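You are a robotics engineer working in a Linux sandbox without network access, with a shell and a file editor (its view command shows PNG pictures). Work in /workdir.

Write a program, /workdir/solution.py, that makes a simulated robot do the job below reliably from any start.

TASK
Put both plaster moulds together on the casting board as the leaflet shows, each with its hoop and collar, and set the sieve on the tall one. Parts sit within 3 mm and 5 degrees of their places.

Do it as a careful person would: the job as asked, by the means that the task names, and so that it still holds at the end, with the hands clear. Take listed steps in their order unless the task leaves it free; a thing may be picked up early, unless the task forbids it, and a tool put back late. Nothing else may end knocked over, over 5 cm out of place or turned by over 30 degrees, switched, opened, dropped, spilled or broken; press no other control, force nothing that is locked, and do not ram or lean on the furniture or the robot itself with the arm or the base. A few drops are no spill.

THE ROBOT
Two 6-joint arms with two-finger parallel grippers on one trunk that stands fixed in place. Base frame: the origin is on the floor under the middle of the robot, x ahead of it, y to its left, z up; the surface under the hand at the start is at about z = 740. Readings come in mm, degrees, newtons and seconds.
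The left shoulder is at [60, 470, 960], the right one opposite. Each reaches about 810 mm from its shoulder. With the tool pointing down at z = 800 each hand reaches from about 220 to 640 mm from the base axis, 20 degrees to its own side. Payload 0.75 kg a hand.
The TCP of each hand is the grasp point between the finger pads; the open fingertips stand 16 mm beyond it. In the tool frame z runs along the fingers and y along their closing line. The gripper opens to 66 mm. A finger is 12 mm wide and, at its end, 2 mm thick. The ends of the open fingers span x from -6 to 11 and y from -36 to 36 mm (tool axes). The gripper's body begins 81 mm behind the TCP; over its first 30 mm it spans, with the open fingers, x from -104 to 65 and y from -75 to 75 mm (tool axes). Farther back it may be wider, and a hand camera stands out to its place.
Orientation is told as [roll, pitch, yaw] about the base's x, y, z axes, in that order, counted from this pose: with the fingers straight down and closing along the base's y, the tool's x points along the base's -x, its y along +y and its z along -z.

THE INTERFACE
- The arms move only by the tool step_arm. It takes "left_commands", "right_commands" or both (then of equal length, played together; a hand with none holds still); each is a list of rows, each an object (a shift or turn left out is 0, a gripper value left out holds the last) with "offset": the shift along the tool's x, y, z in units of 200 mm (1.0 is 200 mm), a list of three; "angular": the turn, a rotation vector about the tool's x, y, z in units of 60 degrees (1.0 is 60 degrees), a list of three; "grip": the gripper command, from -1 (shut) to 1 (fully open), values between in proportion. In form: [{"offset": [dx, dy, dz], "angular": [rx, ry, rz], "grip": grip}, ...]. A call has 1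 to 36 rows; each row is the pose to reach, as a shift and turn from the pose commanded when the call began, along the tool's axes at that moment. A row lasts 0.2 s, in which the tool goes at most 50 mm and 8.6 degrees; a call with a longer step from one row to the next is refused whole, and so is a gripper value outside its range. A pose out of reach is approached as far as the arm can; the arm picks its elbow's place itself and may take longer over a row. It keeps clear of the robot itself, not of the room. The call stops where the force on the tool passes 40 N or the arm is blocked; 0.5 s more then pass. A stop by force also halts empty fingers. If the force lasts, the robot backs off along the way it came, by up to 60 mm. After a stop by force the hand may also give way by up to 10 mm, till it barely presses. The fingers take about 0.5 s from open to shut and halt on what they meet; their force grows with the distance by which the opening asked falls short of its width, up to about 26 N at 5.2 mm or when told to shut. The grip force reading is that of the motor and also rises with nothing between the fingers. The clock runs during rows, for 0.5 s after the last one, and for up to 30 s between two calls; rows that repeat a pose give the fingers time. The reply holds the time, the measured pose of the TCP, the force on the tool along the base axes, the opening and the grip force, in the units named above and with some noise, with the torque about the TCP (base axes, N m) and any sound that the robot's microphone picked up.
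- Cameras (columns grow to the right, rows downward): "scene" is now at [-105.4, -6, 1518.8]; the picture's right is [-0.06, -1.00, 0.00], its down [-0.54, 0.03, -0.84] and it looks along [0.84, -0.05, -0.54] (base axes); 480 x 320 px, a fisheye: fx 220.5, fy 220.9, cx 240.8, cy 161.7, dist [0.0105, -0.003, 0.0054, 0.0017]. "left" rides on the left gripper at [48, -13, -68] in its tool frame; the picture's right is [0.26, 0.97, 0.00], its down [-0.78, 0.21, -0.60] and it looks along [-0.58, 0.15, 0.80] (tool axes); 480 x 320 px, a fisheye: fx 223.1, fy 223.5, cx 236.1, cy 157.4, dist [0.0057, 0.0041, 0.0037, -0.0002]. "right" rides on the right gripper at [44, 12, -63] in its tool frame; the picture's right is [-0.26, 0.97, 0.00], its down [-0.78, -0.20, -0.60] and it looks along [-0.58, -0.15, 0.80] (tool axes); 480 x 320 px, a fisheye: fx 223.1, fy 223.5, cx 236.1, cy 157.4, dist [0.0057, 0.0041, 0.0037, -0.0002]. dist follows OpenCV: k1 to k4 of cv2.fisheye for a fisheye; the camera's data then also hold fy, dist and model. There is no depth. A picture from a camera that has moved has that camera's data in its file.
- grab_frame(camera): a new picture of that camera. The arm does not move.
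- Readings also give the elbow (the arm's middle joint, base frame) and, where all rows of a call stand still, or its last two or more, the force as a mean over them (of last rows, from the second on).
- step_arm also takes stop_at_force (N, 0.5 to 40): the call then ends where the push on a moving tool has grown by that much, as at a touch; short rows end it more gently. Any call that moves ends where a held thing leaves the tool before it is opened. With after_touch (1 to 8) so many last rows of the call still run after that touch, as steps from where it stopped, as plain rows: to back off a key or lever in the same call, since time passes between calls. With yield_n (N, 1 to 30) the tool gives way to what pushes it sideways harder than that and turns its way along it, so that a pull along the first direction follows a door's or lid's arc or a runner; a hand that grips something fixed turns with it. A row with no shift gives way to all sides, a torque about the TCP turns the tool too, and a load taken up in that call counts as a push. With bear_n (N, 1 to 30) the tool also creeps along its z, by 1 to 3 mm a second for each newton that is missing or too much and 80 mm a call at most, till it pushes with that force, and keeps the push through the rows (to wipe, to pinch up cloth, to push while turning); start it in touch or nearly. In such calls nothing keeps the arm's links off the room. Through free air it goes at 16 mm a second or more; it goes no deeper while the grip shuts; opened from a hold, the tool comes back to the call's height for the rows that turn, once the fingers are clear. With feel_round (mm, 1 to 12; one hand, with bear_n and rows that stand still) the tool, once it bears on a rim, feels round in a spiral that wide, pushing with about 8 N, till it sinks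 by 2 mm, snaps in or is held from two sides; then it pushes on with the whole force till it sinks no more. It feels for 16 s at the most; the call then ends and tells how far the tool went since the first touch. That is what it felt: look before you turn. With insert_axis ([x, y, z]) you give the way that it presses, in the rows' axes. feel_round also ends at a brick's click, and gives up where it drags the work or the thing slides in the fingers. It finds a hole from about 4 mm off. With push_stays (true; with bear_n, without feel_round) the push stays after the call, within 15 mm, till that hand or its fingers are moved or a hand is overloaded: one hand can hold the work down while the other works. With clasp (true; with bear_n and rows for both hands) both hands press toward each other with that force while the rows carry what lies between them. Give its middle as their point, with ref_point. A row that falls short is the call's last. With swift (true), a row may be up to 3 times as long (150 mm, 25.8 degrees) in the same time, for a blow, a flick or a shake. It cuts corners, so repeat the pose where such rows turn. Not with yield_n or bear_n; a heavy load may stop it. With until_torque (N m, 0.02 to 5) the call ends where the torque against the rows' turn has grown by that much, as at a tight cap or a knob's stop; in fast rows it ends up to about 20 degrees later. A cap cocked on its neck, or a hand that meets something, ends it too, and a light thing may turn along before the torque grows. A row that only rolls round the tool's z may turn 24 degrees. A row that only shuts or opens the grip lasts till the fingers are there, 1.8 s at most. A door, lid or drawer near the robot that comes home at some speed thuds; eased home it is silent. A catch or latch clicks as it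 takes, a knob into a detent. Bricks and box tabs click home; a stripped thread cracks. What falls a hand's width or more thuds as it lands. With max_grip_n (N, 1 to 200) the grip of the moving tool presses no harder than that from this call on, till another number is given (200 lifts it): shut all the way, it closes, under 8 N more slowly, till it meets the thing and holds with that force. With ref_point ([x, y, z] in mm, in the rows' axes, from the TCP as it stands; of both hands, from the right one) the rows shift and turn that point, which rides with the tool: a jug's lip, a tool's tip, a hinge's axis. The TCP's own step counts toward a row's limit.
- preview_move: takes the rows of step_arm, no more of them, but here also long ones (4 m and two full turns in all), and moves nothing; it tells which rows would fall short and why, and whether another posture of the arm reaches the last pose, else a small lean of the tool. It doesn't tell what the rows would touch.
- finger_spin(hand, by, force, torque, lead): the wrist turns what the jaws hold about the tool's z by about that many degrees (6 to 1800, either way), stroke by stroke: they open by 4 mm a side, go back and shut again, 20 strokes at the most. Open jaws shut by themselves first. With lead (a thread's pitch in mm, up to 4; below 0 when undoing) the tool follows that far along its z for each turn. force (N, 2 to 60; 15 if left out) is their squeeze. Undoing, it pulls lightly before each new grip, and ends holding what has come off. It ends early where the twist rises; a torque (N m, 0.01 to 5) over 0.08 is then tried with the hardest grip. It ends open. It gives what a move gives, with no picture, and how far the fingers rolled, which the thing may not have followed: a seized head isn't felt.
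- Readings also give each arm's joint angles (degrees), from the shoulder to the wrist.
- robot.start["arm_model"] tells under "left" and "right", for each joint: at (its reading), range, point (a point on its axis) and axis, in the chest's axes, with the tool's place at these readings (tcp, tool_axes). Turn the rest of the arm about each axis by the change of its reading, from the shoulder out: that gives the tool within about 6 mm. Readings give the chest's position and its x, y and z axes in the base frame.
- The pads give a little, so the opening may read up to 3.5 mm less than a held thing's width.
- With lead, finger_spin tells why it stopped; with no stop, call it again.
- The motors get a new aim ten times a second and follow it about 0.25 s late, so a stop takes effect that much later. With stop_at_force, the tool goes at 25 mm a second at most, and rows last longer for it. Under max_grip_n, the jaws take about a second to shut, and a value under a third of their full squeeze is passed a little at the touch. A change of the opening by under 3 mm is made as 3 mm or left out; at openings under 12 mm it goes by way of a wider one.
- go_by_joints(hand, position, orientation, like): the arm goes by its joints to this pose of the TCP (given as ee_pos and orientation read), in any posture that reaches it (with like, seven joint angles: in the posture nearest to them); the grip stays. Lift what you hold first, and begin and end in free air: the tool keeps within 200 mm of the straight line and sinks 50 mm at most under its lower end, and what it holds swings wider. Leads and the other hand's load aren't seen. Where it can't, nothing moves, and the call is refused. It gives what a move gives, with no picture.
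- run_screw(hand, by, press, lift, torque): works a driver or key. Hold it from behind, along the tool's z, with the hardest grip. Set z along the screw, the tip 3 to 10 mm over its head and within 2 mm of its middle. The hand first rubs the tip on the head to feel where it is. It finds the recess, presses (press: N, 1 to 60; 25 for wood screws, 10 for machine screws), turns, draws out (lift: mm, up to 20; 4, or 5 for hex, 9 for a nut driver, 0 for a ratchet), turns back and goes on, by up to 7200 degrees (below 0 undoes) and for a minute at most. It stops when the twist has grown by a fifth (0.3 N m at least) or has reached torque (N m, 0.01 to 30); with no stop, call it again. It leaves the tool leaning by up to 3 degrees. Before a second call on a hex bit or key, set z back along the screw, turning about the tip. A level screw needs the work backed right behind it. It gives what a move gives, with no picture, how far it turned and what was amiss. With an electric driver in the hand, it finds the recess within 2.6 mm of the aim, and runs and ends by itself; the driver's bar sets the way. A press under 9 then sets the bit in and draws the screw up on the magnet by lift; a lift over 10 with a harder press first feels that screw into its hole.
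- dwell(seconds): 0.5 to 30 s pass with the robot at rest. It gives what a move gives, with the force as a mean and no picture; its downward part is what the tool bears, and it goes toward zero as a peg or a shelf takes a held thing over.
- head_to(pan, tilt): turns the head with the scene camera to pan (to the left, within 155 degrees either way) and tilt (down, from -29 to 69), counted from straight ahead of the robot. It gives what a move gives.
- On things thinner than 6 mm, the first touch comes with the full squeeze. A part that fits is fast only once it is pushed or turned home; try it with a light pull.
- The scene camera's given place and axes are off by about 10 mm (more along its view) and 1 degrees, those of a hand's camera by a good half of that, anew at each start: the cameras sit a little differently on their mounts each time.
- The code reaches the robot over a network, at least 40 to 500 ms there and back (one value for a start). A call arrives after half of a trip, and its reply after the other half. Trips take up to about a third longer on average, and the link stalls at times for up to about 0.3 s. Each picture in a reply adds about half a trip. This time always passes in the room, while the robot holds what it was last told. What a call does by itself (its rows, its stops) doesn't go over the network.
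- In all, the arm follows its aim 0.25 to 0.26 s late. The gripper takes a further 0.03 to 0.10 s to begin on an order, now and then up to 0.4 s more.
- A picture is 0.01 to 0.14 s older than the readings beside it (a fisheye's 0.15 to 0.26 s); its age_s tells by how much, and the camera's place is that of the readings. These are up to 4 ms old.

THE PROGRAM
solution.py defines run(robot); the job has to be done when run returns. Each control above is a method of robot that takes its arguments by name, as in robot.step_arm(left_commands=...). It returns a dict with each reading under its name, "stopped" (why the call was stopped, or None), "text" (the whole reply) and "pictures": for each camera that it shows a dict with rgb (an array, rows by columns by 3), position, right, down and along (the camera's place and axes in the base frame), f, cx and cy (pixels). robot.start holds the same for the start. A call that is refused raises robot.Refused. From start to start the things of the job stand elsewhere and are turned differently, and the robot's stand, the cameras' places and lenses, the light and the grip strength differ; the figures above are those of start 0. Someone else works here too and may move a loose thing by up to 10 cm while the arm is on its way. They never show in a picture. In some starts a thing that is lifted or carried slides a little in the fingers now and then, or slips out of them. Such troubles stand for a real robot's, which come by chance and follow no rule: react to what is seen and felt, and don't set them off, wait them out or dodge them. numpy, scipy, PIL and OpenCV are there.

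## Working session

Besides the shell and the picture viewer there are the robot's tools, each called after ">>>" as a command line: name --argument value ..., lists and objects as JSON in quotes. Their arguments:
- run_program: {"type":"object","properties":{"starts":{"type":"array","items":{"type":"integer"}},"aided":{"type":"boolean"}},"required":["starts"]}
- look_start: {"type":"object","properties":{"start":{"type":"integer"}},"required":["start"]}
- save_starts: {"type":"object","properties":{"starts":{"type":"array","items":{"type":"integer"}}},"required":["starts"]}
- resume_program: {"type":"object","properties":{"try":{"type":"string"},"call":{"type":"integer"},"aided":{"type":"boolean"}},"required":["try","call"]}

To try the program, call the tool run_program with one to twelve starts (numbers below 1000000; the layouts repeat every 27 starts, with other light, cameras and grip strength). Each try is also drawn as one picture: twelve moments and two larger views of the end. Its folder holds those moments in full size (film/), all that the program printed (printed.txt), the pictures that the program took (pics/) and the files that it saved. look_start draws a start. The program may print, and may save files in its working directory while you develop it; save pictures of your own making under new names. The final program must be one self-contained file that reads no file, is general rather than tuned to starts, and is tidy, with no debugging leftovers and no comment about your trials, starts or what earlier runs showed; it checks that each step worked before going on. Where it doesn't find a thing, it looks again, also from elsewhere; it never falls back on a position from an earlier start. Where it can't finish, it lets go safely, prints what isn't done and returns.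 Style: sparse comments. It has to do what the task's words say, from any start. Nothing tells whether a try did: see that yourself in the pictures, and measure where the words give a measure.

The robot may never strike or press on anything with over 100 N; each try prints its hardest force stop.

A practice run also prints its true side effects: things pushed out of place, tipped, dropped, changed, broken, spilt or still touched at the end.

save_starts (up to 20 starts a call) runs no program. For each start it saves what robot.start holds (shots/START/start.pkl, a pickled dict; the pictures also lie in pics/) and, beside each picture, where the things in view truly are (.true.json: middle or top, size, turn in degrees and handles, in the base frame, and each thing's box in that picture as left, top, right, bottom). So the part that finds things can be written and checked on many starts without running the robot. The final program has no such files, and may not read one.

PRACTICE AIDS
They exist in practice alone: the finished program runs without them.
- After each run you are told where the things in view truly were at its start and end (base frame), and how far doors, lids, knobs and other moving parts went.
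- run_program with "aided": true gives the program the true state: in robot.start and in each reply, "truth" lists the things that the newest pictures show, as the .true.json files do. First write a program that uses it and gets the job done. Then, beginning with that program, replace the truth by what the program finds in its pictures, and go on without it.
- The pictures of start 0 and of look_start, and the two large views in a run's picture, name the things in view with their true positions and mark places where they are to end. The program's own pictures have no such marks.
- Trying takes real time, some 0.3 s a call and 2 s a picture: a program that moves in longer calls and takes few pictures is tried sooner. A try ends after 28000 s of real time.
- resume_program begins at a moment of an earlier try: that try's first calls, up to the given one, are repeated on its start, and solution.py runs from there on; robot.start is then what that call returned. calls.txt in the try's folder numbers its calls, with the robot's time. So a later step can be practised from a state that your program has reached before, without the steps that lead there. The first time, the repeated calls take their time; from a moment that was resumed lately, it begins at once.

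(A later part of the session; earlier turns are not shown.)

View /workdir/tmp/a.png

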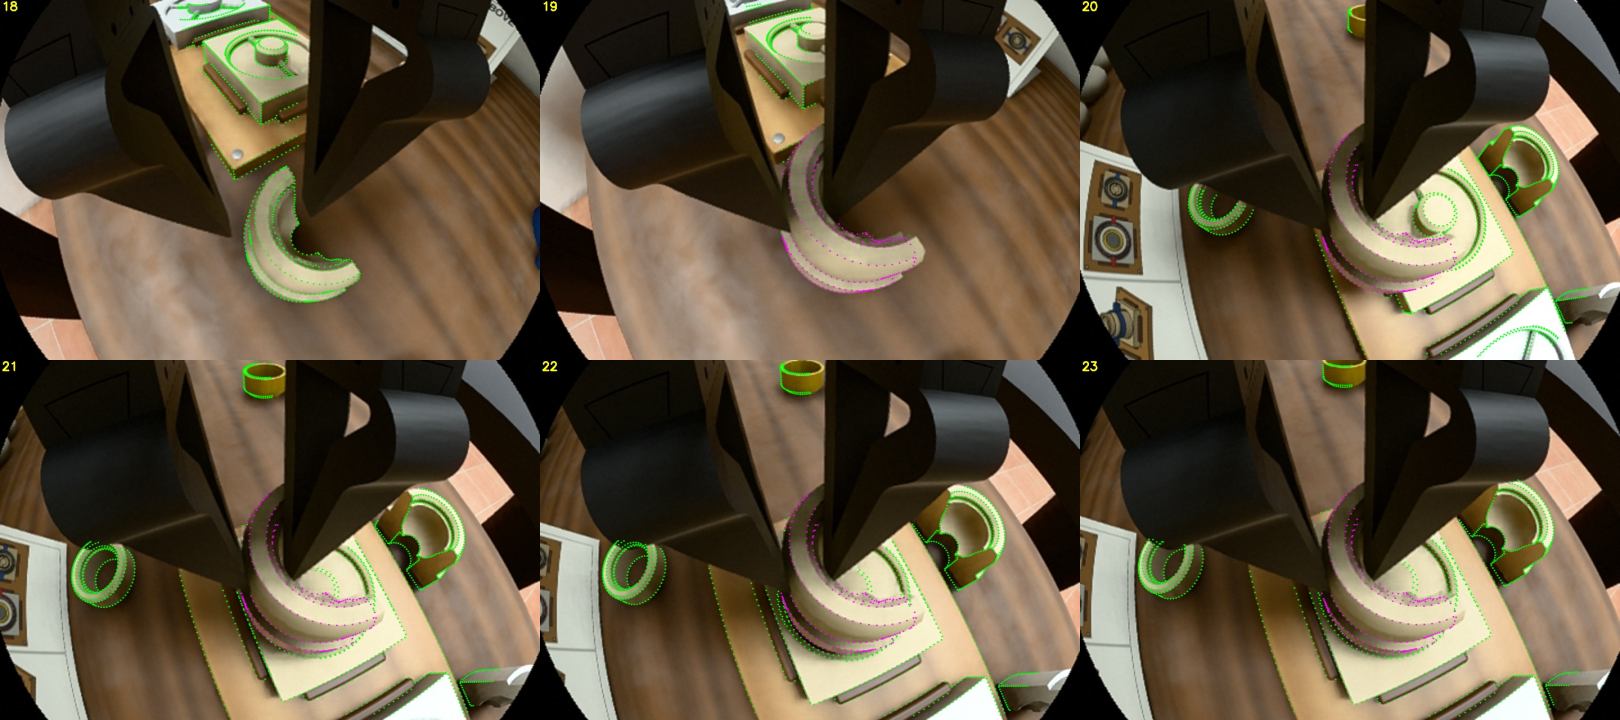

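```bash
cd /workdir/dev; wc -l a_geom.py b_shape.py c_par.py d_view.py e_world.py f_find.py g_plan.py h_moves.py i_arm.py j_see.py j_job.py; cat j_job.py
```

```text
  123 a_geom.py
  105 b_shape.py
   65 c_par.py
  106 d_view.py
  215 e_world.py
  205 f_find.py
  216 g_plan.py
  237 h_moves.py
  191 i_arm.py
   80 j_see.py
  409 j_job.py
 1952 total
from j_see import *


# ----------------------------------------------------------------- the job

# x, y, z, heading and lean of the left hand's views of the table; the right one's are mirrored.
SURVEY = [(440, 90, 975, 0, 0), (440, 190, 960, -90, 12), (500, 70, 960, -160, 22), (310, 100, 1000, 10, -5),
          (540, 170, 965, 15, 15), (330, 400, 985, 10, -10), (530, 420, 970, 0, 0), (480, 560, 975, -80, 0)]
MOST_TURNS, MOST_TROUBLES, MOST_SWEEPS = 120, 14, 8


def viewpoint(side, x, y, z, heading, lean):
    bearing = np.degrees(np.arctan2(y - SHOULDER[side][1], x - SHOULDER[side][0]))
    return planar(x, y, z, bearing) @ turn('y', -lean) @ turn('z', heading - bearing) @ DOWN


class Job:
    def __init__(self, robot):
        self.robot, self.steps = robot, leaflet()
        self.places = [place for step in self.steps for place in step]
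        self.world = self.new_world()
        self.arms = {side: Arm(robot, self.world, side) for side in SIDES}
        self.sweeps, self.reviewed, self.unstaged, self.hints, self.sought = 0, False, [], [], set()
        self.move, self.attempt, self.free_height = None, None, 0

    def new_world(self):
        return World(['board', 'fingers', 'fingers', *(place.kind for place in self.places)])

    def load(self, arm):
        return next((t for t in self.world.parts if t.holder == arm.side), None)

    def spare(self):
        return [t for t in self.world.parts if t.known and all(t is not place.thing for place in self.places)]

    def missing(self):
        return {t for t in self.world.parts if not t.known}

    def uppermost(self):
        """The filled places that carry nothing."""
        return [p for p in self.places if p.thing and not any(q.thing and p in q.supports for q in self.places)]

    # Seeing

    def picture(self, name):
        reply = self.robot.dwell(seconds=1.0)
        for arm in self.arms.values():
            arm.note(reply)
        picture = self.robot.grab_frame(camera=name)['pictures'][name]
        view = View(name, picture, self.arms[name].mount, self.arms[name].width) if name in SIDES else View(name, picture)
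        if name in SIDES and np.isnan(view.joints).any():
            view.joints = self.arms[name].joints
        self.world.mask(view)
        return view

    def look(self, arm, reaches=FINE, released=None, goal=None):
        view = self.picture(arm.side)
        if released:
            refit_set(self.world, [view], released, goal)
        observe(self.world, view, reaches)
        arm.play = view.play
        if self.load(arm) and arm.width < 1:
            raise Trouble(f'the {self.load(arm).kind} has slipped out of the fingers')
        return view

    def sweep(self):
        """Pictures of the whole table from the head and from both hands, from somewhat other places each time."""
        dx, dy, dz = -25 * abs(np.sin(1.1 * self.sweeps)), 30 * np.sin(2.4 * self.sweeps), 10 * (self.sweeps > 0)
        self.robot.head_to(pan=dy / 4, tilt=50)
        self.sweeps += 1
        views = [self.picture('scene')]
        for (side, arm), sign in zip(self.arms.items(), (1, -1)):
            arm.grip(66)
            for x, y, z, heading, lean in SURVEY:
                arm.follow([arm.joints, inverse(side, viewpoint(side, x + dx, sign * (y + dy), z + dz, sign * heading, lean))], FAST)
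                views.append(self.picture(side))
            arm.follow([arm.joints, PARK], FAST)
        return views

    def survey(self):
        self.world = self.new_world()
        for arm in self.arms.values():
            arm.world = self.world
            arm.follow([arm.joints, PARK], FAST)
        views = self.sweep()
        if not calibrate(self.world, views):
            raise Trouble('the casting board was not found')
        find(self.world, views)
        self.world.commit()
        map_ground(self.world, views)
        self.unstaged = self.spare()

    def search(self):
        """Looks the table over again for what is missing or has moved."""
        world = self.world
        for arm in self.arms.values():
            self.park(arm)
        views = self.sweep()
        world.age()
        world.adjust({view: in_sight(world, view) for view in views})
        for thing in self.spare():
            agreed, seen = tally(world, best_views(world, views, thing, thing.pose), thing, None)
            if agreed < .3 * seen:
                self.hints.append((thing.kind, thing.pose))
                thing.lose()
        world.revert()
        missing = self.missing()
        seats = [(p.kind, p.goals(world)[0]) for p in self.places if not p.thing and all(q.thing for q in p.supports)]
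        find(world, views, self.hints + seats)
        world.commit()
        map_ground(world, views)
        self.sought = self.missing()
        self.unstaged += missing - self.sought

    def inspect(self, place):
        """Looks at the doubtful parts of one mould from several sides, and reopens the places of those that sit wrong."""
        world, target = self.world, place.thing.middle
        places = [p for p in self.places if p.thing and not p.checked and np.hypot(*(p.thing.middle - target)[:2]) < 80]
        poses = {side: vantages(world, side, np.mean([p.thing.middle for p in places], 0)) for side in SIDES}
        arm = max(self.arms.values(), key=lambda arm: (len(poses[arm.side]), not arm.parked))
        self.make_way(arm)
        views = []
        for T in poses[arm.side]:
            with contextlib.suppress(NoWay):
                self.travel(arm, T)
                arm.grip(66)
                views.append(self.look(arm))
        if not views:
            raise Trouble(f'found no view of the {place.label}')
        for p in places:
            refit_set(world, views, p.thing, p.goal_near(world, p.thing.pose), 2 * SET_DOWN)
            agreed, seen = tally(world, views, p.thing, None)
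            if agreed < .25 * seen:
                self.hints.append((p.kind, p.thing.pose))
                p.thing.lose()
            if p.thing.known and p.error(world, p.thing) < 1:
                self.accept(p)
            else:
                p.thing = None
        if not all(p.thing for p in places):
            raise Trouble('not sitting right: ' + ', '.join(p.label for p in places if not p.thing))

    def accept(self, place):
        place.checked = True
        if place.thing.shape.sector:
            place.thing.put(place.goals(self.world)[0], SEATED)

    # Moving

    def travel(self, arm, T, descend=True):
        """Takes the hand to T, or to above it; high over the table while some part's place isn't known."""
        world, thing = self.world, self.load(arm)
        cloud = load_points(thing, thing.pose, arm.width) if thing else hand_points(min(round(arm.width), 66))
        levels = (110, 20) if self.missing() else (20,)
        legs = next(filter(None, (route(world, arm.side, arm.tool, T, cloud, others(world), level) for level in levels)), None)
        if legs is None:
            raise NoWay(f'no clear way for the {arm.side} hand')
        for leg in legs[0] + legs[1] * descend:
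            if abs(leg - leg[0]).max() > .3:
                arm.follow(leg, FAST if leg is legs[0][-1] else 14)

    def park(self, arm):
        if not arm.parked:
            self.travel(arm, self.world.tool(arm.side, PARK))

    def make_way(self, arm):
        for other in self.arms.values():
            if other is not arm:
                self.park(other)

    def lookout(self, arm, T):
        """A pose from which the hand sees the surroundings of T."""
        for distance in (110, 90, 70, 50):
            for U in (T @ shift(0, 0, -distance), shift(0, 0, distance) @ T):
                if strain(self.world.joints_for(arm.side, U)) < 8 and clearance(self.world, [U], hand_points(66), others(self.world))[0] > 14:
                    return U
        return None

    def sight(self, arm, thing, reaches=FINE):
        self.look(arm, reaches)
        if not thing.known:
            raise Trouble(f'the {thing.kind} is not where it was')

    def pick(self, move):
        world, arm, thing, grasp = self.world, self.arms[move.side], move.thing, move.grasp
        self.make_way(arm)
        self.move, self.attempt = move, (arm.side, thing.pose @ grasp.pose)
        above = self.lookout(arm, thing.pose @ grasp.pose)
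        if above is not None:
            self.travel(arm, above)
            arm.grip(66)
            self.sight(arm, thing, WIDE)
        cost, move.opening = stance(world, arm.side, thing, thing.pose, grasp)
        if cost == np.inf:
            raise Trouble(f'no room to take the {thing.kind} that way')
        arm.grip(move.opening)
        self.travel(arm, thing.pose @ grasp.pose @ grasp.way[-1])
        self.sight(arm, thing)
        T = thing.pose @ grasp.pose
        arm.settle(T @ grasp.way[-1], tolerance=1.5)
        arm.line(shift(0, 0, 1) @ T)
        arm.settle(T, tolerance=1.2, height=1.8)
        arm.close(grasp.width)
        if abs(arm.width - grasp.width + 1) > 4 or arm.width < 1:
            raise Trouble(f'the fingers missed the {thing.kind}')
        grab(thing, arm.side, arm.tool, grasp.pose)
        self.free_height = arm.tool[2, 3] + move.lift
        arm.line(shift(0, 0, move.lift + 2) @ arm.tool)
        self.look(arm)

    def seat(self, arm, thing, hand, entry):
        """Lines the held thing up, lowers it and tells whether it went all the way; hand(rise) is the pose for that."""
        self.look(arm)
        arm.glide(hand(entry))
        arm.settle(hand(entry), thing.foot)
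        self.look(arm)
        arm.settle(hand(entry), thing.foot)
        deep = entry > 25
        for rise in (entry - 17, 0) if deep else (0,):
            arm.glide(shift(0, 0, arm.miss(hand(rise + 2.5), thing.foot)[2]) @ arm.tool)
            if not rise and arm.miss(hand(0), thing.foot)[2] < .5:
                arm.line(shift(0, 0, arm.miss(hand(-2), thing.foot)[2]) @ arm.tool, CREEP, free=False)
            self.look(arm)
            miss = arm.miss(hand(rise), thing.foot)
            if miss[2] < (-8 if rise else -3) or np.hypot(*miss[3:5]) > (8 if deep else 4.5):
                return False
        return True

    def centre(self, arm, thing, hand):
        """Slides a thing to the middle of a seat that is wider than its spigot."""
        for _ in range(3):
            if np.hypot(*arm.miss(hand(0), thing.foot)[:2]) > 1.2:
                arm.settle(hand(0), thing.foot, tolerance=.7, coarse=4.5)
                self.look(arm)

    def put(self, move, place=None):
        """Takes the held thing to its goal in the place or on the table, seats it, lets go and looks at it."""
        world, arm, thing, entry = self.world, self.arms[move.side], move.thing, place.entry if place else LIFT

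        def goal():
            return place.goal_near(world, move.goal) if place else move.goal

        def hand(rise, outward=.7):
            return shift(0, 0, rise) @ goal() @ shift(outward if place and thing.shape.sector else 0, 0, 0) @ inv(thing.pose)
        self.move, self.attempt = move, (arm.side, hand(0))
        self.travel(arm, hand(entry + 5, 5), descend=False)
        self.look(arm, WIDE)
        self.travel(arm, hand(entry + 5, 5))
        self.free_height = hand(entry + 3)[2, 3]
        for _ in range(4):
            if self.seat(arm, thing, hand, entry):
                break
            arm.line(shift(0, 0, arm.miss(hand(entry + 3), (0, 0, 0))[2]) @ arm.tool, free=False)
        else:
            raise Trouble(f'the {thing.kind} does not go in')
        arm.relax()
        if place and thing.kind == 'sieve':
            self.centre(arm, thing, hand)
        move.opening = stance(world, arm.side, thing, goal(), move.grasp)[1]
        thing.put(arm.tool @ thing.pose, SET_DOWN)
        thing.detours += not place
        if place:
            place.thing, place.checked = thing, False
        arm.grip(move.opening)
        above = self.lookout(arm, arm.tool)
        arm.line(arm.tool @ move.grasp.way[-1])
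        self.move = self.attempt = None
        if above is not None:
            self.travel(arm, above)
            arm.grip(66)
        agreed, seen = tally(world, [self.look(arm, released=thing, goal=goal())], thing, None)
        if place and not thing.known:
            place.thing = None
        elif place and agreed > .4 * seen + 5 and place.error(world, thing) < .8:
            self.accept(place)

    # Troubles

    def recover(self):
        """After a trouble, gets the hand free and empty."""
        move, world = self.move, self.world
        if self.attempt:
            world.failed.append(self.attempt)
        self.attempt = None
        for arm in self.arms.values():
            if not arm.synced:
                arm.resync()
        if move is None:
            return
        arm, thing = self.arms[move.side], move.thing
        for place in self.uppermost():
            place.checked &= np.hypot(*(place.thing.middle - arm.tool[:3, 3])[:2]) > 110
        if thing.holder and arm.width > 1:
            self.put_aside(arm, thing, move.grasp)
            return
        if thing.holder:
            self.hints.append((thing.kind, arm.tool @ thing.pose))
            thing.lose()
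        self.move = None
        if 1 < arm.width < move.opening - 1:
            arm.grip(move.opening)
        if arm.tool[2, 3] < TABLE + 200:
            arm.line(arm.tool @ move.grasp.way[-1])

    def put_aside(self, arm, thing, grasp):
        rise, self.free_height = self.free_height - arm.tool[2, 3], 0
        if rise > 2:
            arm.line(shift(0, 0, rise) @ arm.tool, free=False)
        self.look(arm)
        grasp = copy.copy(grasp)
        grasp.pose = inv(thing.pose)
        move = plan_setting_down(self.world, thing, arm.tool @ thing.pose, place_for(self.places, thing), (arm.side, grasp))
        if move is None:
            raise Trouble(f'found no spot to set the {thing.kind} down')
        self.put(move)

    def let_go(self, arm, thing):
        """Sets a held thing down on whatever is below it."""
        poses = [shift(0, 0, -drop) @ arm.tool for drop in range(0, 250, 2)]
        gaps = clearance(self.world, poses, load_points(thing, thing.pose, arm.width), others(self.world))
        with contextlib.suppress(Trouble):
            arm.line(poses[np.argmax(gaps < .5)], free=False, stop_at_force=15)
        thing.put(arm.tool @ thing.pose, SET_DOWN)
        arm.grip(min(arm.width + 10, 66))
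        arm.line(arm.tool @ shift(0, 0, -45))

    # The order of work

    def advance(self):
        """Does the next thing that there is to do; False once the job is done."""
        world = self.world
        if world.clutter is None:
            self.survey()
        elif place := next((p for p in self.places if p.thing and not p.checked), None):
            self.inspect(place)
        elif self.missing() - self.sought and self.sweeps < MOST_SWEEPS:
            self.search()
        elif self.unstaged:
            thing = self.unstaged[0]
            if thing in self.spare() and thing.loose and (move := plan_staging(world, self.places, thing)):
                self.pick(move)
                self.put(move)
            self.unstaged.pop(0)
        elif step := next((step for step in self.steps if not all(p.thing for p in step)), None):
            self.fill([p for p in step if not p.thing])
        elif not self.reviewed:
            self.reviewed = True
            for place in self.uppermost():
                place.checked = False
        else:
            return False
        return True

    def fill(self, places):
        """Makes a move toward filling the first of the places for which there is one."""
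        for place in places:
            spare = [t for t in self.spare() if t.kind == place.kind]
            place.thing, place.checked = next((t for t in spare if place.error(self.world, t) < .8), None), False
            if place.thing:
                return
            move, final = plan_filling(self.world, place, spare)
            if move:
                self.pick(move)
                self.put(move, place if final else None)
                return
        self.unblock(places[0])

    def unblock(self, place):
        """With no move left for a place: clears its neighbours away, or else doubts what was seen."""
        wanted = [t for t in self.spare() if t.kind == place.kind]
        points = [t.middle for t in wanted] + [place.goals(self.world)[0][:3, 3]]
        if wanted and (move := plan_clearing(self.world, self.places, [t for t in self.spare() if t not in wanted], points)):
            self.pick(move)
            self.put(move)
            return
        for thing in wanted:
            self.hints.append((thing.kind, thing.pose))
            thing.lose()
        self.sought = set()
        raise Trouble(f'found no way to bring the {place.label}')

    def work(self):
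        troubles = 0
        for _ in range(MOST_TURNS):
            try:
                self.recover()
                if not self.advance():
                    return
            except (Trouble, self.robot.Refused) as trouble:
                print(trouble)
                troubles += 1
                if troubles == MOST_TROUBLES:
                    return

    def finish(self):
        for arm in self.arms.values():
            with contextlib.suppress(Trouble, self.robot.Refused):
                if self.load(arm):
                    self.let_go(arm, self.load(arm))
                self.park(arm)
        undone = [place.label for place in self.places if not (place.thing and place.checked)]
        print('Not done: ' + ', '.join(undone) if undone else 'Both moulds are together, with the sieve on the tall one.')


def run(robot):
    job = Job(robot)
    try:
        job.work()
    finally:
        job.finish()
```

```bash
cd /workdir/dev; cat j_see.py
```

```text
from i_arm import *


# ---------------------------------------------------------------- tracking

IN_HAND = np.array([2, 1, 2, 1.5, 3, 1.5])
SET_DOWN = np.array([1.5, 1.5, 1.5, 1.2, 1.2, 1.5])
SEATED = (.8, .8, .3, .5, .5, 1.5)


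def grab(thing, side, tool, grasp):
    """The closing jaws centre the thing between them."""
    held = inv(tool) @ thing.pose
    thing.put(shift(0, apply(inv(grasp) @ inv(held), (0, 0, 0))[1], 0) @ held, IN_HAND, side)


def tally(world, views, thing, W):
    """How much of the thing's outline at W agrees with the pictures, and how much of it they show."""
    return np.sum([(match.agreed, match.seen) for match in (world.match(view, thing, 2, W) for view in views)], 0)


def merit(world, views, thing, W):
    return tally(world, views, thing, W) @ [1, -.3]


def refit_held(world, view, thing):
    """Starts the estimate of a held thing anew if it has clearly slid or swung between the pads."""
    hand = world.hand(view)
    agreed, seen = tally(world, [view], thing, world.refine([view], thing, hand @ thing.pose, IN_HAND / 2, FINE, hand)[0])
    offsets = lattice((4.5, 1.5), (0, 1), (6, 1.5)) @ hand[:3, :3].T
    swings = [0, 4, 8, 13, 19, *range(25, 80 if agreed < .3 * seen - 5 else 0, 6)]
    turns = [turn('y', swing) for swing in {*swings, *np.negative(swings)}] + [turn(axis, angle) for axis in 'xz' for angle in (-8, -4, 4, 8)]
    fits = [world.refine([view], thing, world.search([view], thing, [hand @ T @ thing.pose], offsets), IN_HAND, FINE, hand)[0] for T in turns]
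    jumps = [np.linalg.norm(untwist(inv(hand) @ W @ inv(thing.pose)) / IN_HAND) for W in fits]
    gains = [merit(world, [view], thing, W) - (agreed - .26 * seen) - 2 - jump for W, jump in zip(fits, jumps)]
    if max(gains) > 0:
        thing.put(inv(hand) @ fits[np.argmax(gains)], IN_HAND / 2, view.name)


def refit_set(world, views, thing, goal, spread=SET_DOWN):
    """Finds a thing that has been let go: where it belongs, where it was thought to be, or near there."""
    offsets = lattice((4.5, 1.5), (4.5, 1.5), (3, 3))
    starts = [goal, thing.pose] + [world.search(views, thing, [W], offsets) for W in (goal, thing.pose)]
    fits = [world.refine(views, thing, W, spread, FINE)[0] for W in starts]
    thing.put(fits[np.argmax([merit(world, views, thing, W) - doubt for W, doubt in zip(fits, (0, 2, 3, 3))])], SET_DOWN)


def refit_loose(world, view, thing):
    """A pose near the known one that fits the picture well, for a part that was misjudged or nudged; or None."""
    starts = (world.search([view], thing, [W], lattice((12, 1.5), (12, 1.5), (0, 1))) for W in turned(thing.pose, thing.middle, range(-21, 22, 7)))
    spread = FALLEN if tilt_of(thing.pose) > 3 else STANDING
    W, agreed = max((world.refine([view], thing, W, spread, FINE) for W in starts), key=lambda fit: fit[1])
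    return (W, spread) if agreed > .5 else None


def agreements(world, view, things):
    tallies = {thing: tally(world, [view], thing, None) for thing in things}
    return {thing: agreed / seen for thing, (agreed, seen) in tallies.items() if seen > (60 if thing.loose else 25)}


def observe(world, view, reaches=FINE):
    """Brings the estimate up to date with a hand's picture, and loses the loose parts that are no longer where they were."""
    held = [t for t in world.parts if t.holder == view.name]
    world.age()
    for thing in held:
        world.cov[thing.slot, thing.slot] += np.square(IN_HAND / 5)
        refit_held(world, view, thing)
    things = held + in_sight(world, view, 380)
    world.adjust({view: things}, reaches)
    agreement = agreements(world, view, things)
    refits = {t: refit_loose(world, view, t) for t in agreement if t.loose and agreement[t] < .42}
    if refits or min(agreement.values(), default=1) < .25:
        world.revert()
        for thing, refit in refits.items():
            if refit:
                thing.put(*refit)
            elif agreement[thing] < .3:
                thing.lose()
        world.adjust({view: [t for t in things if t.known and (refits.get(t) or agreement.get(t, 0) >= .25)]}, reaches)
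    world.commit()
```

```bash
cd /workdir/dev; cat i_arm.py h_moves.py
```

```text
from h_moves import *


# -------------------------------------------------------------------- arms

PARK = np.array([0., -15, 115, 0, 80, 0])
ELBOW_SET, STRETCHED = 11.31, 9
SLACK = np.array([.04, .1, .06, .08, .08, .2])
LEARNING = np.array([.25, .5, .25, .25, .25, .25])
FAST, SLOW, CREEP = 30, 8, 4


class Trouble(Exception):
    """A step didn't work; what was under way has to be planned anew."""


class NoWay(Trouble):
    """The hand has stayed where it was."""


def slopes_of(function, q):
    return np.array([(function(q + .01 * e) - function(q)) * 100 for e in np.eye(6)]).T


def read_joints(reply, side):
    """The joint readings in this model's terms, sharpened by the finer reading of the tool's place."""
    r, back, sign = reply[side + '_joint angles'], inv(read_pose(reply, side)), 1 if side == 'right' else -1
    q = np.array([sign * r[0], r[1] + ELBOW_SET, r[3] - ELBOW_SET, sign * r[4], r[5], sign * r[6]])

    def misfit(joints):
        return np.r_[untwist(back @ forward(side, joints)) * [.5, .5, .5, 1, 1, 1], joints - q]
    return q - np.linalg.lstsq(slopes_of(misfit, q), misfit(q), rcond=None)[0]


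def row_length(A, B):
    x = untwist(inv(A) @ B)
    return max(np.linalg.norm(x[:3]), 5.5 * np.linalg.norm(x[3:]))


def eased(side, path, pace):
    """The path's joint angles, row by row: at most pace mm apart, and closer at both ends."""
    dense = [path[0], *(q for a, b in zip(path, path[1:]) for q in np.linspace(a, b, int(abs(b - a).max() / 3) + 2)[1:])]
    steps = [max(row_length(forward(side, a), forward(side, b)), 4 * abs(b - a).max()) for a, b in zip(dense, dense[1:])]
    done = np.r_[0, np.cumsum(steps) + 1e-9]
    for n in itertools.count(2):
        speeds = np.minimum(pace, np.minimum(2 * 2.0 ** np.arange(n).clip(0, 9), 1.5 * 1.7 ** np.arange(n).clip(0, 9)[::-1]))
        if speeds.sum() >= done[-1]:
            marks = np.r_[0, np.cumsum(speeds)] * done[-1] / speeds.sum()
            return np.array([np.interp(marks, done, column) for column in np.transpose(dense)]).T


class Arm:
    """Drives an arm by joint angles, allowing for the friction and sag that keep each joint short of its command."""

    def __init__(self, robot, world, side):
        self.robot, self.world, self.side = robot, world, side
        self.mount = inv(read_pose(robot.start, side)) @ camera_pose(robot.start['pictures'][side])
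        self.learnt, self.play, self.way = np.zeros((2, 6)), np.zeros(6), np.ones(6)
        self.note(robot.start)
        self.command, self.synced = self.joints - self.lag(self.joints, 0), False
        self.resync()

    def note(self, reply):
        self.readings = list(reply[self.side + '_joint angles'])
        self.joints, self.width = read_joints(reply, self.side), reply[self.side + '_grip_width']

    @property
    def tool(self):
        return self.world.tool(self.side, self.joints + self.play)

    @property
    def parked(self):
        return abs(self.joints - PARK).max() < 5

    def lag(self, q, way):
        """Reading minus command where the joints come to rest from moving that way."""
        reach = UPPER * np.sin(np.radians(q[1])) + FORE * np.sin(np.radians(q[1] + q[2]))
        rising = np.array([-.17, .0016 * reach - .5, -.12, -.25, -.25, -.25]) + self.learnt[0]
        falling = np.array([.17, .0052 * reach, .7, .25, .25, .25]) + self.learnt[1]
        return (rising + falling) / 2 + way * (rising - falling) / 2

    def aim(self, command):
        """Sets the joints' command outright: finer than rows, but for free air only."""
        T = forward(self.side, command)
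        angles = Rotation.from_matrix((T @ DOWN)[:3, :3]).as_euler('xyz', degrees=True)
        reply = self.robot.go_by_joints(hand=self.side, position=T[:3, 3].tolist(), orientation=angles.tolist(), like=self.readings)
        self.note(reply)
        self.command, self.synced = command, not reply['stopped']
        if reply['stopped']:
            raise Trouble(f"the {self.side} arm was stopped ({reply['stopped']})")

    def resync(self):
        """Rows count from the pose last commanded; a short move upward by the joints makes that pose known."""
        self.aim(self.joints - [0, 3, 0, 0, 0, 0])

    def learn(self, q, driven):
        self.learnt[(self.way < 0).astype(int), range(6)] += np.clip(self.joints - q, -1, 1) * driven * LEARNING

    def nudge(self, step, free=True):
        moved, q = abs(step) > SLACK, self.joints + step
        if not q[2] > STRETCHED:
            raise Trouble('out of reach')
        self.way = np.where(moved, np.sign(step), self.way)
        self.aim(np.where(moved, q - self.lag(q, self.way), self.command))
        self.learn(q, moved * free)

    def glide(self, T):
        """A short move in which all joints start together: those that turn back take up their slack first."""
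        q = self.world.joints_for(self.side, T) - self.play
        turns = (q - self.joints) * self.way < -SLACK
        if turns.any():
            self.aim(np.where(turns, self.joints - self.lag(self.joints, -.8 * self.way), self.command))
        self.nudge(q - self.joints, free=False)

    def call(self, rows, **options):
        reply = self.robot.step_arm(**{self.side + '_commands': rows}, **options)
        self.note(reply)
        if reply['stopped'] or 'out of reach' in reply['text'] or 'would meet' in reply['text']:
            self.synced = 'commanded pose is now the measured' in reply['text']
            self.command = self.joints if self.synced else self.joints - self.lag(self.joints, 0)
            raise Trouble(f"the {self.side} arm was stopped ({reply['stopped'] or 'short of its aim'})")

    def send(self, commands, **options):
        rows, last = [], self.command
        for q in commands:
            n = int(row_length(forward(self.side, last), forward(self.side, q)) / 42) + 1
            rows, last = rows + list(np.linspace(last, q, n + 1)[1:]), q
        while rows:
            back = inv(forward(self.side, self.command))
            twists = (untwist(back @ forward(self.side, q)) for q in rows[:36])
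            twists = list(itertools.takewhile(lambda x: np.linalg.norm(x[3:]) < 165, twists))
            self.call([dict(offset=(x[:3] / 200).tolist(), angular=(x[3:] / 60).tolist()) for x in twists], **options)
            self.command, rows = rows[len(twists) - 1], rows[len(twists):]

    def follow(self, path, pace, free=True, **options):
        """Goes along a path of joint angles that begins about where the arm is; in free air it learns the lag."""
        path = eased(self.side, path, pace)
        path += np.outer(np.linspace(1, 0, len(path)), self.joints - path[0])
        at, command, commands, driven = self.joints, self.command, [], np.zeros(6, bool)
        for k, q in enumerate(path):
            ahead = path[min(k + 2, len(path) - 1)] - at
            turns = (ahead * self.way < -SLACK) & ((q - at) * self.way < SLACK / 4)
            self.way = np.where(turns, -self.way, self.way)
            moves = turns | (ahead * self.way > SLACK * ~driven)
            at = np.where(moves & ((q - at) * self.way > 0), q, at)
            command, driven = np.where(moves, at - self.lag(at, self.way), command), driven | moves
            commands.append(command)
        self.send(commands, **options)
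        self.learn(at, driven * free)

    def line(self, T, pace=SLOW, **options):
        x = untwist(inv(self.tool) @ T)
        steps = np.linspace(0, 1, int(np.linalg.norm(x[:3]) / 5) + 2)
        path = np.array([self.world.joints_for(self.side, self.tool @ twist(x * s)) for s in steps]) - self.play
        if np.isnan(path).any() or abs(np.diff(path, axis=0)).max() > 30:
            raise Trouble('out of reach')
        self.follow(path, pace, **options)

    def miss(self, T, point, q=None):
        """How a point of the tool has to shift, and the tool to turn, to get to T (base axes)."""
        A = self.world.tool(self.side, (self.joints if q is None else q) + self.play)
        return np.r_[apply(T, point) - apply(A, point), untwist(T @ inv(A))[3:]]

    def settle(self, T, point=(0, 0, 0), tolerance=.9, height=4, coarse=3):
        """Brings a point of the tool over its place: the smaller the miss, the fewer of the stiff big joints are moved."""
        for _ in range(6):
            miss = self.miss(T, point)
            aside, tilt = np.hypot(*miss[:2]), np.hypot(*miss[3:5])
            if abs(miss[2]) > height or aside > 8:
                used = [0, 1, 2, 3, 4, 5]
            elif aside > coarse or tilt > coarse / 2:
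                used = [0, 2, 3, 4, 5]
            elif aside > tolerance or abs(miss[5]) > tolerance:
                used = [3, 4, 5]
            else:
                return
            weights, step = np.array([1, 1, 1 if 1 in used else .1, .7, .7, 1]), np.zeros(6)
            J = slopes_of(lambda q: self.miss(T, point, q), self.joints)[:, used] * weights[:, None]
            step[used] = -np.linalg.solve(J.T @ J + .02 * np.eye(len(used)), J.T @ (miss * weights))
            self.nudge(step)

    def relax(self):
        """Takes the push off whatever the hand touches."""
        self.send([self.joints - self.lag(self.joints, 0)])

    def grip(self, *widths):
        self.call([{'grip': float(width) / 33 - 1} for width in widths for _ in range(2)])

    def close(self, width):
        """Shuts the jaws on something that wide, in small steps lest it tip."""
        self.grip(*np.arange(min(width + 5, self.width - 3), max(width - 5, 0), -3.1), 0)
from g_plan import *


# ------------------------------------------------------------------- moves

LIFT = 16
AWKWARD = 4.5


class Move:
    """One arm's taking a thing, which first rises by lift, to a goal with one grasp."""

    def __init__(self, side, thing, grasp, lift, goal, cost):
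        self.side, self.thing, self.grasp, self.lift, self.goal, self.cost = side, thing, grasp, lift, goal, cost
        self.opening = 0


def reach_cost(world, side, T, rise):
    """The strain at the tool's poses and above them, with more near where an attempt has failed."""
    cost = np.maximum(*(strain(world.joints_for(side, shift(0, 0, z) @ T)) for z in (0, rise)))
    for U in (U for failed, U in world.failed if failed == side):
        cost = cost + 3 * np.exp(-np.linalg.norm((T - U) * [2, 2, 2, .04], axis=(-2, -1)))
    return cost


def takings(world, thing, W, rise):
    """Costs, sides and grasps for holding the thing at W, the cheapest first, whether or not there is room."""
    holds, found = grasps(thing, W), []
    for side in SIDES if holds else ():
        costs = reach_cost(world, side, W @ [grasp.pose for grasp in holds], rise)
        found += [(cost + grasp.cost, side, grasp) for cost, grasp in zip(costs, holds) if cost < np.inf]
    return sorted(found, key=lambda taking: taking[0])


def best_takings(world, thing, W, rise, count):
    checked = ((cost + stance(world, side, thing, W, grasp)[0], side, grasp) for cost, side, grasp in takings(world, thing, W, rise))
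    return list(itertools.islice((taking for taking in checked if taking[0] < np.inf), count))


def plan_move(world, thing, start, lift, goals, entry, held=None):
    """The cheapest move from start to one of the goals, which the thing enters from above; or None.
    held is the side and the grasp if the thing is in a hand already."""
    options = [(0, *held)] if held else takings(world, thing, start, lift)
    room = functools.cache(lambda side, k, grasp: stance(world, side, thing, [*goals, start][k], grasp)[0])
    queue, tries = [], 0
    for i, (cost, side, grasp) in enumerate(options):
        ends = np.array(goals) @ grasp.pose
        swing = abs(world.joints_for(side, ends) - world.joints_for(side, start @ grasp.pose))[:, 3:].sum(1)
        costs = cost + 1.5 * reach_cost(world, side, ends, entry + 5) + swing / 200
        queue += [(costs[k], False, i, k) for k in np.flatnonzero(costs < np.inf)]
    heapq.heapify(queue)
    while queue and tries < 12:
        cost, checked, i, k = heapq.heappop(queue)
        _, side, grasp = options[i]
        if not checked:
            cost += 0 if held else room(side, -1, grasp)
            if cost < np.inf and room(side, k, grasp) < np.inf:
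                heapq.heappush(queue, (cost + room(side, k, grasp), True, i, k))
            continue
        tries += 1
        ends = shift(0, 0, lift) @ start @ grasp.pose, shift(0, 0, entry) @ goals[k] @ grasp.pose
        if route(world, side, *ends, load_points(thing, inv(grasp.pose), grasp.width), others(world, thing)):
            return Move(side, thing, grasp, lift, goals[k], cost)
    return None


def free_spots(world, thing, rest):
    """Poses for the thing, resting so, on bare table among where things have stood: a row of 12 headings for each spot."""
    radius = np.linalg.norm(apply(rest, thing.shape.points)[:, :2], axis=1).max()
    spots = GROUND[::7, ::7][((world.clutter > radius + 70) & (world.bare > radius + 25))[::7, ::7]]
    for shape, W in others(world, thing):
        spots = spots[shape.distance(apply(inv(W), spots + [0, 0, 10])) > radius + 25]
    return np.reshape([shift(*p) @ turned(rest, (0, 0, 0), range(0, 360, 30)) for p in spots], (-1, 12, 4, 4))


def ease(world, options, poses):
    """For each of a thing's poses, the cost of the cheapest of the options there."""
    costs = (cost + reach_cost(world, side, poses @ grasp.pose, LIFT) for cost, side, grasp in options)
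    return functools.reduce(np.minimum, costs, np.full(poses.shape[:-2], np.inf))


def plan_detour(world, thing, start, lift, place, held=None, later=(), spots=None):
    """A move to a spot on the table from which either arm can take the thing to the place, also once the later things stand.
    Failing that, a move to any spot, at an infinite cost; or None."""
    spots = free_spots(world, thing, resting(thing.shape)) if spots is None else spots
    goals, entry, period, found = place.goals(world), place.entry, max(YAW_PERIOD[thing.kind] // 30, 1), []
    there = ease(world, [(0, *held)] if held else best_takings(world, thing, start, lift, 30), spots)
    with world.foreseeing(later):
        onward = ease(world, best_takings(world, thing, goals[0], entry, 20), spots)
    onward = np.tile(onward.reshape(-1, 12 // period, period).min(1), 12 // period)
    costs = there + np.minimum(onward, 30) + np.linalg.norm(spots[..., :3, 3] - goals[0][:3, 3], axis=-1) / 300
    for k in [k for k in np.argsort(costs.min(1)) if costs[k].min() < np.inf][:14]:
        spot = spots[k, costs[k].argmin()]
        first = plan_move(world, thing, start, lift, [spot], LIFT, held)
        if first:
            with world.foreseeing(later):
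                second = plan_move(world, thing, spot, LIFT, goals, entry)
            first.cost = max(first.cost, second.cost if second else np.inf) + 1.2
            found.append(first)
            if sum(move.cost < np.inf for move in found) == 3 or first.cost < AWKWARD:
                break
    return min(found, key=lambda move: move.cost, default=None)


def plan_turning(world, thing, start, place, held=None):
    """A move that leaves a toppled thing lying on its back or its face, where and how it is easiest to stand up; or None."""
    spots = free_spots(world, thing, resting(thing.shape, turn('y', 90) @ turn('z', 180 * (start[2, 0] > 0))))
    if not len(spots):
        return None
    there = ease(world, [(0, *held)] if held else best_takings(world, thing, start, LIFT, 30), spots)
    raising = [(grasp.cost, side, grasp) for grasp in grasps(thing, spots[0, 0]) for side in SIDES
               if grasp.pose[2, 2] < -.6 and (spots[0, 0] @ grasp.pose)[2, 2] < -.6]
    costs = there + ease(world, raising, spots)
    for k in [k for k in np.argsort(costs.min(1)) if costs[k].min() < np.inf][:10]:
        spot = spots[k, costs[k].argmin()]
        move = plan_move(world, thing, start, LIFT, [spot], LIFT, held)
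        if move and plan_detour(world, thing, spot, LIFT, place):
            return move
    return None


# ------------------------------------------------------------ the assembly

class Place:
    """Where one part goes: on the axis of its supports, so high above the table and so turned on the board."""

    def __init__(self, label, kind, supports, height, yaw, entry, aside=0):
        self.label, self.kind, self.supports, self.height = label, kind, supports, height
        self.yaw, self.entry, self.aside = yaw, entry, aside
        self.thing, self.checked = None, False

    def goals(self, world):
        """The poses, all equally right, in which the part may end."""
        under = [p.thing.pose if p.thing else p.goals(world)[0] for p in self.supports] or [world.board.pose]
        x, y, _ = np.mean([apply(W, [0, self.aside, TABLE + self.height - W[2, 3]]) for W in under], 0)
        yaw = yaw_of(world.board.pose)
        if SHAPES[self.kind].sector:
            yaw += wrap(yaw_of(under[0]) - yaw, 90)
        return [planar(x, y, TABLE + self.height, yaw + self.yaw + more) for more in range(0, 360, max(YAW_PERIOD[self.kind], 15))]

    def goal_near(self, world, W):
        return min(self.goals(world), key=lambda goal: abs(wrap(yaw_of(goal) - yaw_of(W))))

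    def error(self, world, thing):
        """How far the thing is from sitting here; 1 is as much as can be let pass."""
        middle, goal = shift(*thing.shape.middle), self.goal_near(world, thing.pose)
        x = untwist(inv(goal @ middle) @ thing.pose @ middle)
        aside, yaw = (3.2, 5) if thing.shape.sector else (2.2, 4) if YAW_PERIOD[self.kind] > 1 else (2.2, 360)
        return max(np.hypot(*x[:2]) / aside, abs(x[2]) / 2.6, np.hypot(*x[3:5]) / 4, abs(x[5]) / yaw)


def leaflet():
    """The places, step by step."""
    vase = Place('vase foot', 'vfoot', [], 16, 0, 15, aside=70)
    egg = Place('egg cup foot', 'efoot', [], 16, 90, 15, aside=-80)
    halves = [Place('egg cup half', 'half', [egg], 32, yaw, 14) for yaw in (0, 180)]
    quarters = [Place('vase quarter', 'quarter', [vase], 32, yaw, 14) for yaw in (0, 270, 180, 90)]
    hoops = [Place('blue hoop', 'bhoop', halves, 62.5, 90, 37), Place('red hoop', 'rhoop', quarters, 90, 90, 49)]
    collars = [Place('egg cup collar', 'ecollar', halves, 85.5, 0, 13), Place('vase collar', 'vcollar', quarters, 125.5, 0, 13)]
    return [[vase, egg], halves + quarters, hoops, collars, [Place('sieve', 'sieve', collars[1:], 149, 0, 13)]]


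def lift_for(thing, place):
    return LIFT if thing.loose else max(place.entry, LIFT)


def plan_raising(world, thing, place, later=()):
    """The next move toward standing a toppled thing up; or None."""
    return plan_detour(world, thing, thing.pose, LIFT, place, later=later) or plan_turning(world, thing, thing.pose, place)


def plan_filling(world, place, spare):
    """The next move toward filling the place with one of the spare things, and whether it ends there."""
    goals, standing = place.goals(world), [t for t in spare if not toppled(t.pose)]
    moves = filter(None, (plan_move(world, t, t.pose, lift_for(t, place), goals, place.entry) for t in standing))
    direct = min(moves, key=lambda move: move.cost, default=None)
    if direct and direct.cost < AWKWARD + 2 * direct.thing.detours:
        return direct, True
    for thing in [direct.thing] if direct else standing:
        detour = plan_detour(world, thing, thing.pose, lift_for(thing, place), place)
        if detour and detour.cost < (direct.cost if direct else np.inf):
            return detour, False
    if direct:
        return direct, True
    return next(filter(None, (plan_raising(world, t, place) for t in spare if toppled(t.pose))), None), False


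def place_for(places, thing):
    """The last of the open places that the thing may come to fill."""
    return [p for p in places if p.kind == thing.kind and not p.thing][-1]


def plan_staging(world, places, thing):
    """A move to a better spot for a part that has toppled, or that the moulds would hem in by its turn; or None."""
    place = place_for(places, thing)
    later = [(SHAPES[p.kind], p.goals(world)[0]) for p in places[:places.index(place)] if not p.thing]
    if toppled(thing.pose):
        return plan_raising(world, thing, place, later)

    def cost():
        return min((taking[0] for taking in best_takings(world, thing, thing.pose, LIFT, 8)), default=np.inf)
    with world.foreseeing(later):
        then = cost()
    detour = plan_detour(world, thing, thing.pose, LIFT, place, later=later) if then > max(cost() + .2, 3.5) else None
    return detour if detour and detour.cost < then + 3 else None


def plan_setting_down(world, thing, start, place, held):
    """A move that puts a held thing on the table: upright if that can be done, at worst as it hangs; or None."""
    return (plan_detour(world, thing, start, 0, place, held) or toppled(start) and plan_turning(world, thing, start, place, held)
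            or plan_detour(world, thing, start, 0, place, held, spots=free_spots(world, thing, resting(thing.shape, pose(start[:3, :3])))))


def plan_clearing(world, places, spare, points):
    """A move that takes the spare thing nearest to any of the points out of the way; or None."""
    def distance(thing):
        return min(np.hypot(*(thing.middle - point)[:2]) for point in points)
    for thing in sorted((t for t in spare if distance(t) < 170 and t.detours < 2), key=distance):
        place = place_for(places, thing)
        posts = [(SHAPES['vfoot'], planar(*point[:2], TABLE, 0)) for point in points]
        with world.foreseeing(posts):
            spots = free_spots(world, thing, resting(thing.shape))
        if move := plan_detour(world, thing, thing.pose, lift_for(thing, place), place, spots=spots):
            return move
    return None


def vantages(world, side, target):
    """Up to three poses, well apart, from which the hand looks down at the target."""
    options, chosen = [], {}
    for bearing, lean, distance in itertools.product(range(0, 360, 30), (30, 15, 0), (100, 140)):
        T = planar(*target, bearing) @ turn('y', -lean) @ DOWN @ shift(0, 0, -distance)
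        options.append((strain(world.joints_for(side, T)) - lean / 15 + distance / 80, bearing, T))
    for cost, bearing, T in sorted(options, key=lambda option: option[0]):
        if cost < 4 and all(abs(wrap(bearing - other)) > 45 for other in chosen) and clearance(world, [T], hand_points(66), others(world))[0] > 20:
            chosen[bearing] = T
    return sorted(list(chosen.values())[:3], key=lambda T: world.joints_for(side, T)[5])
```

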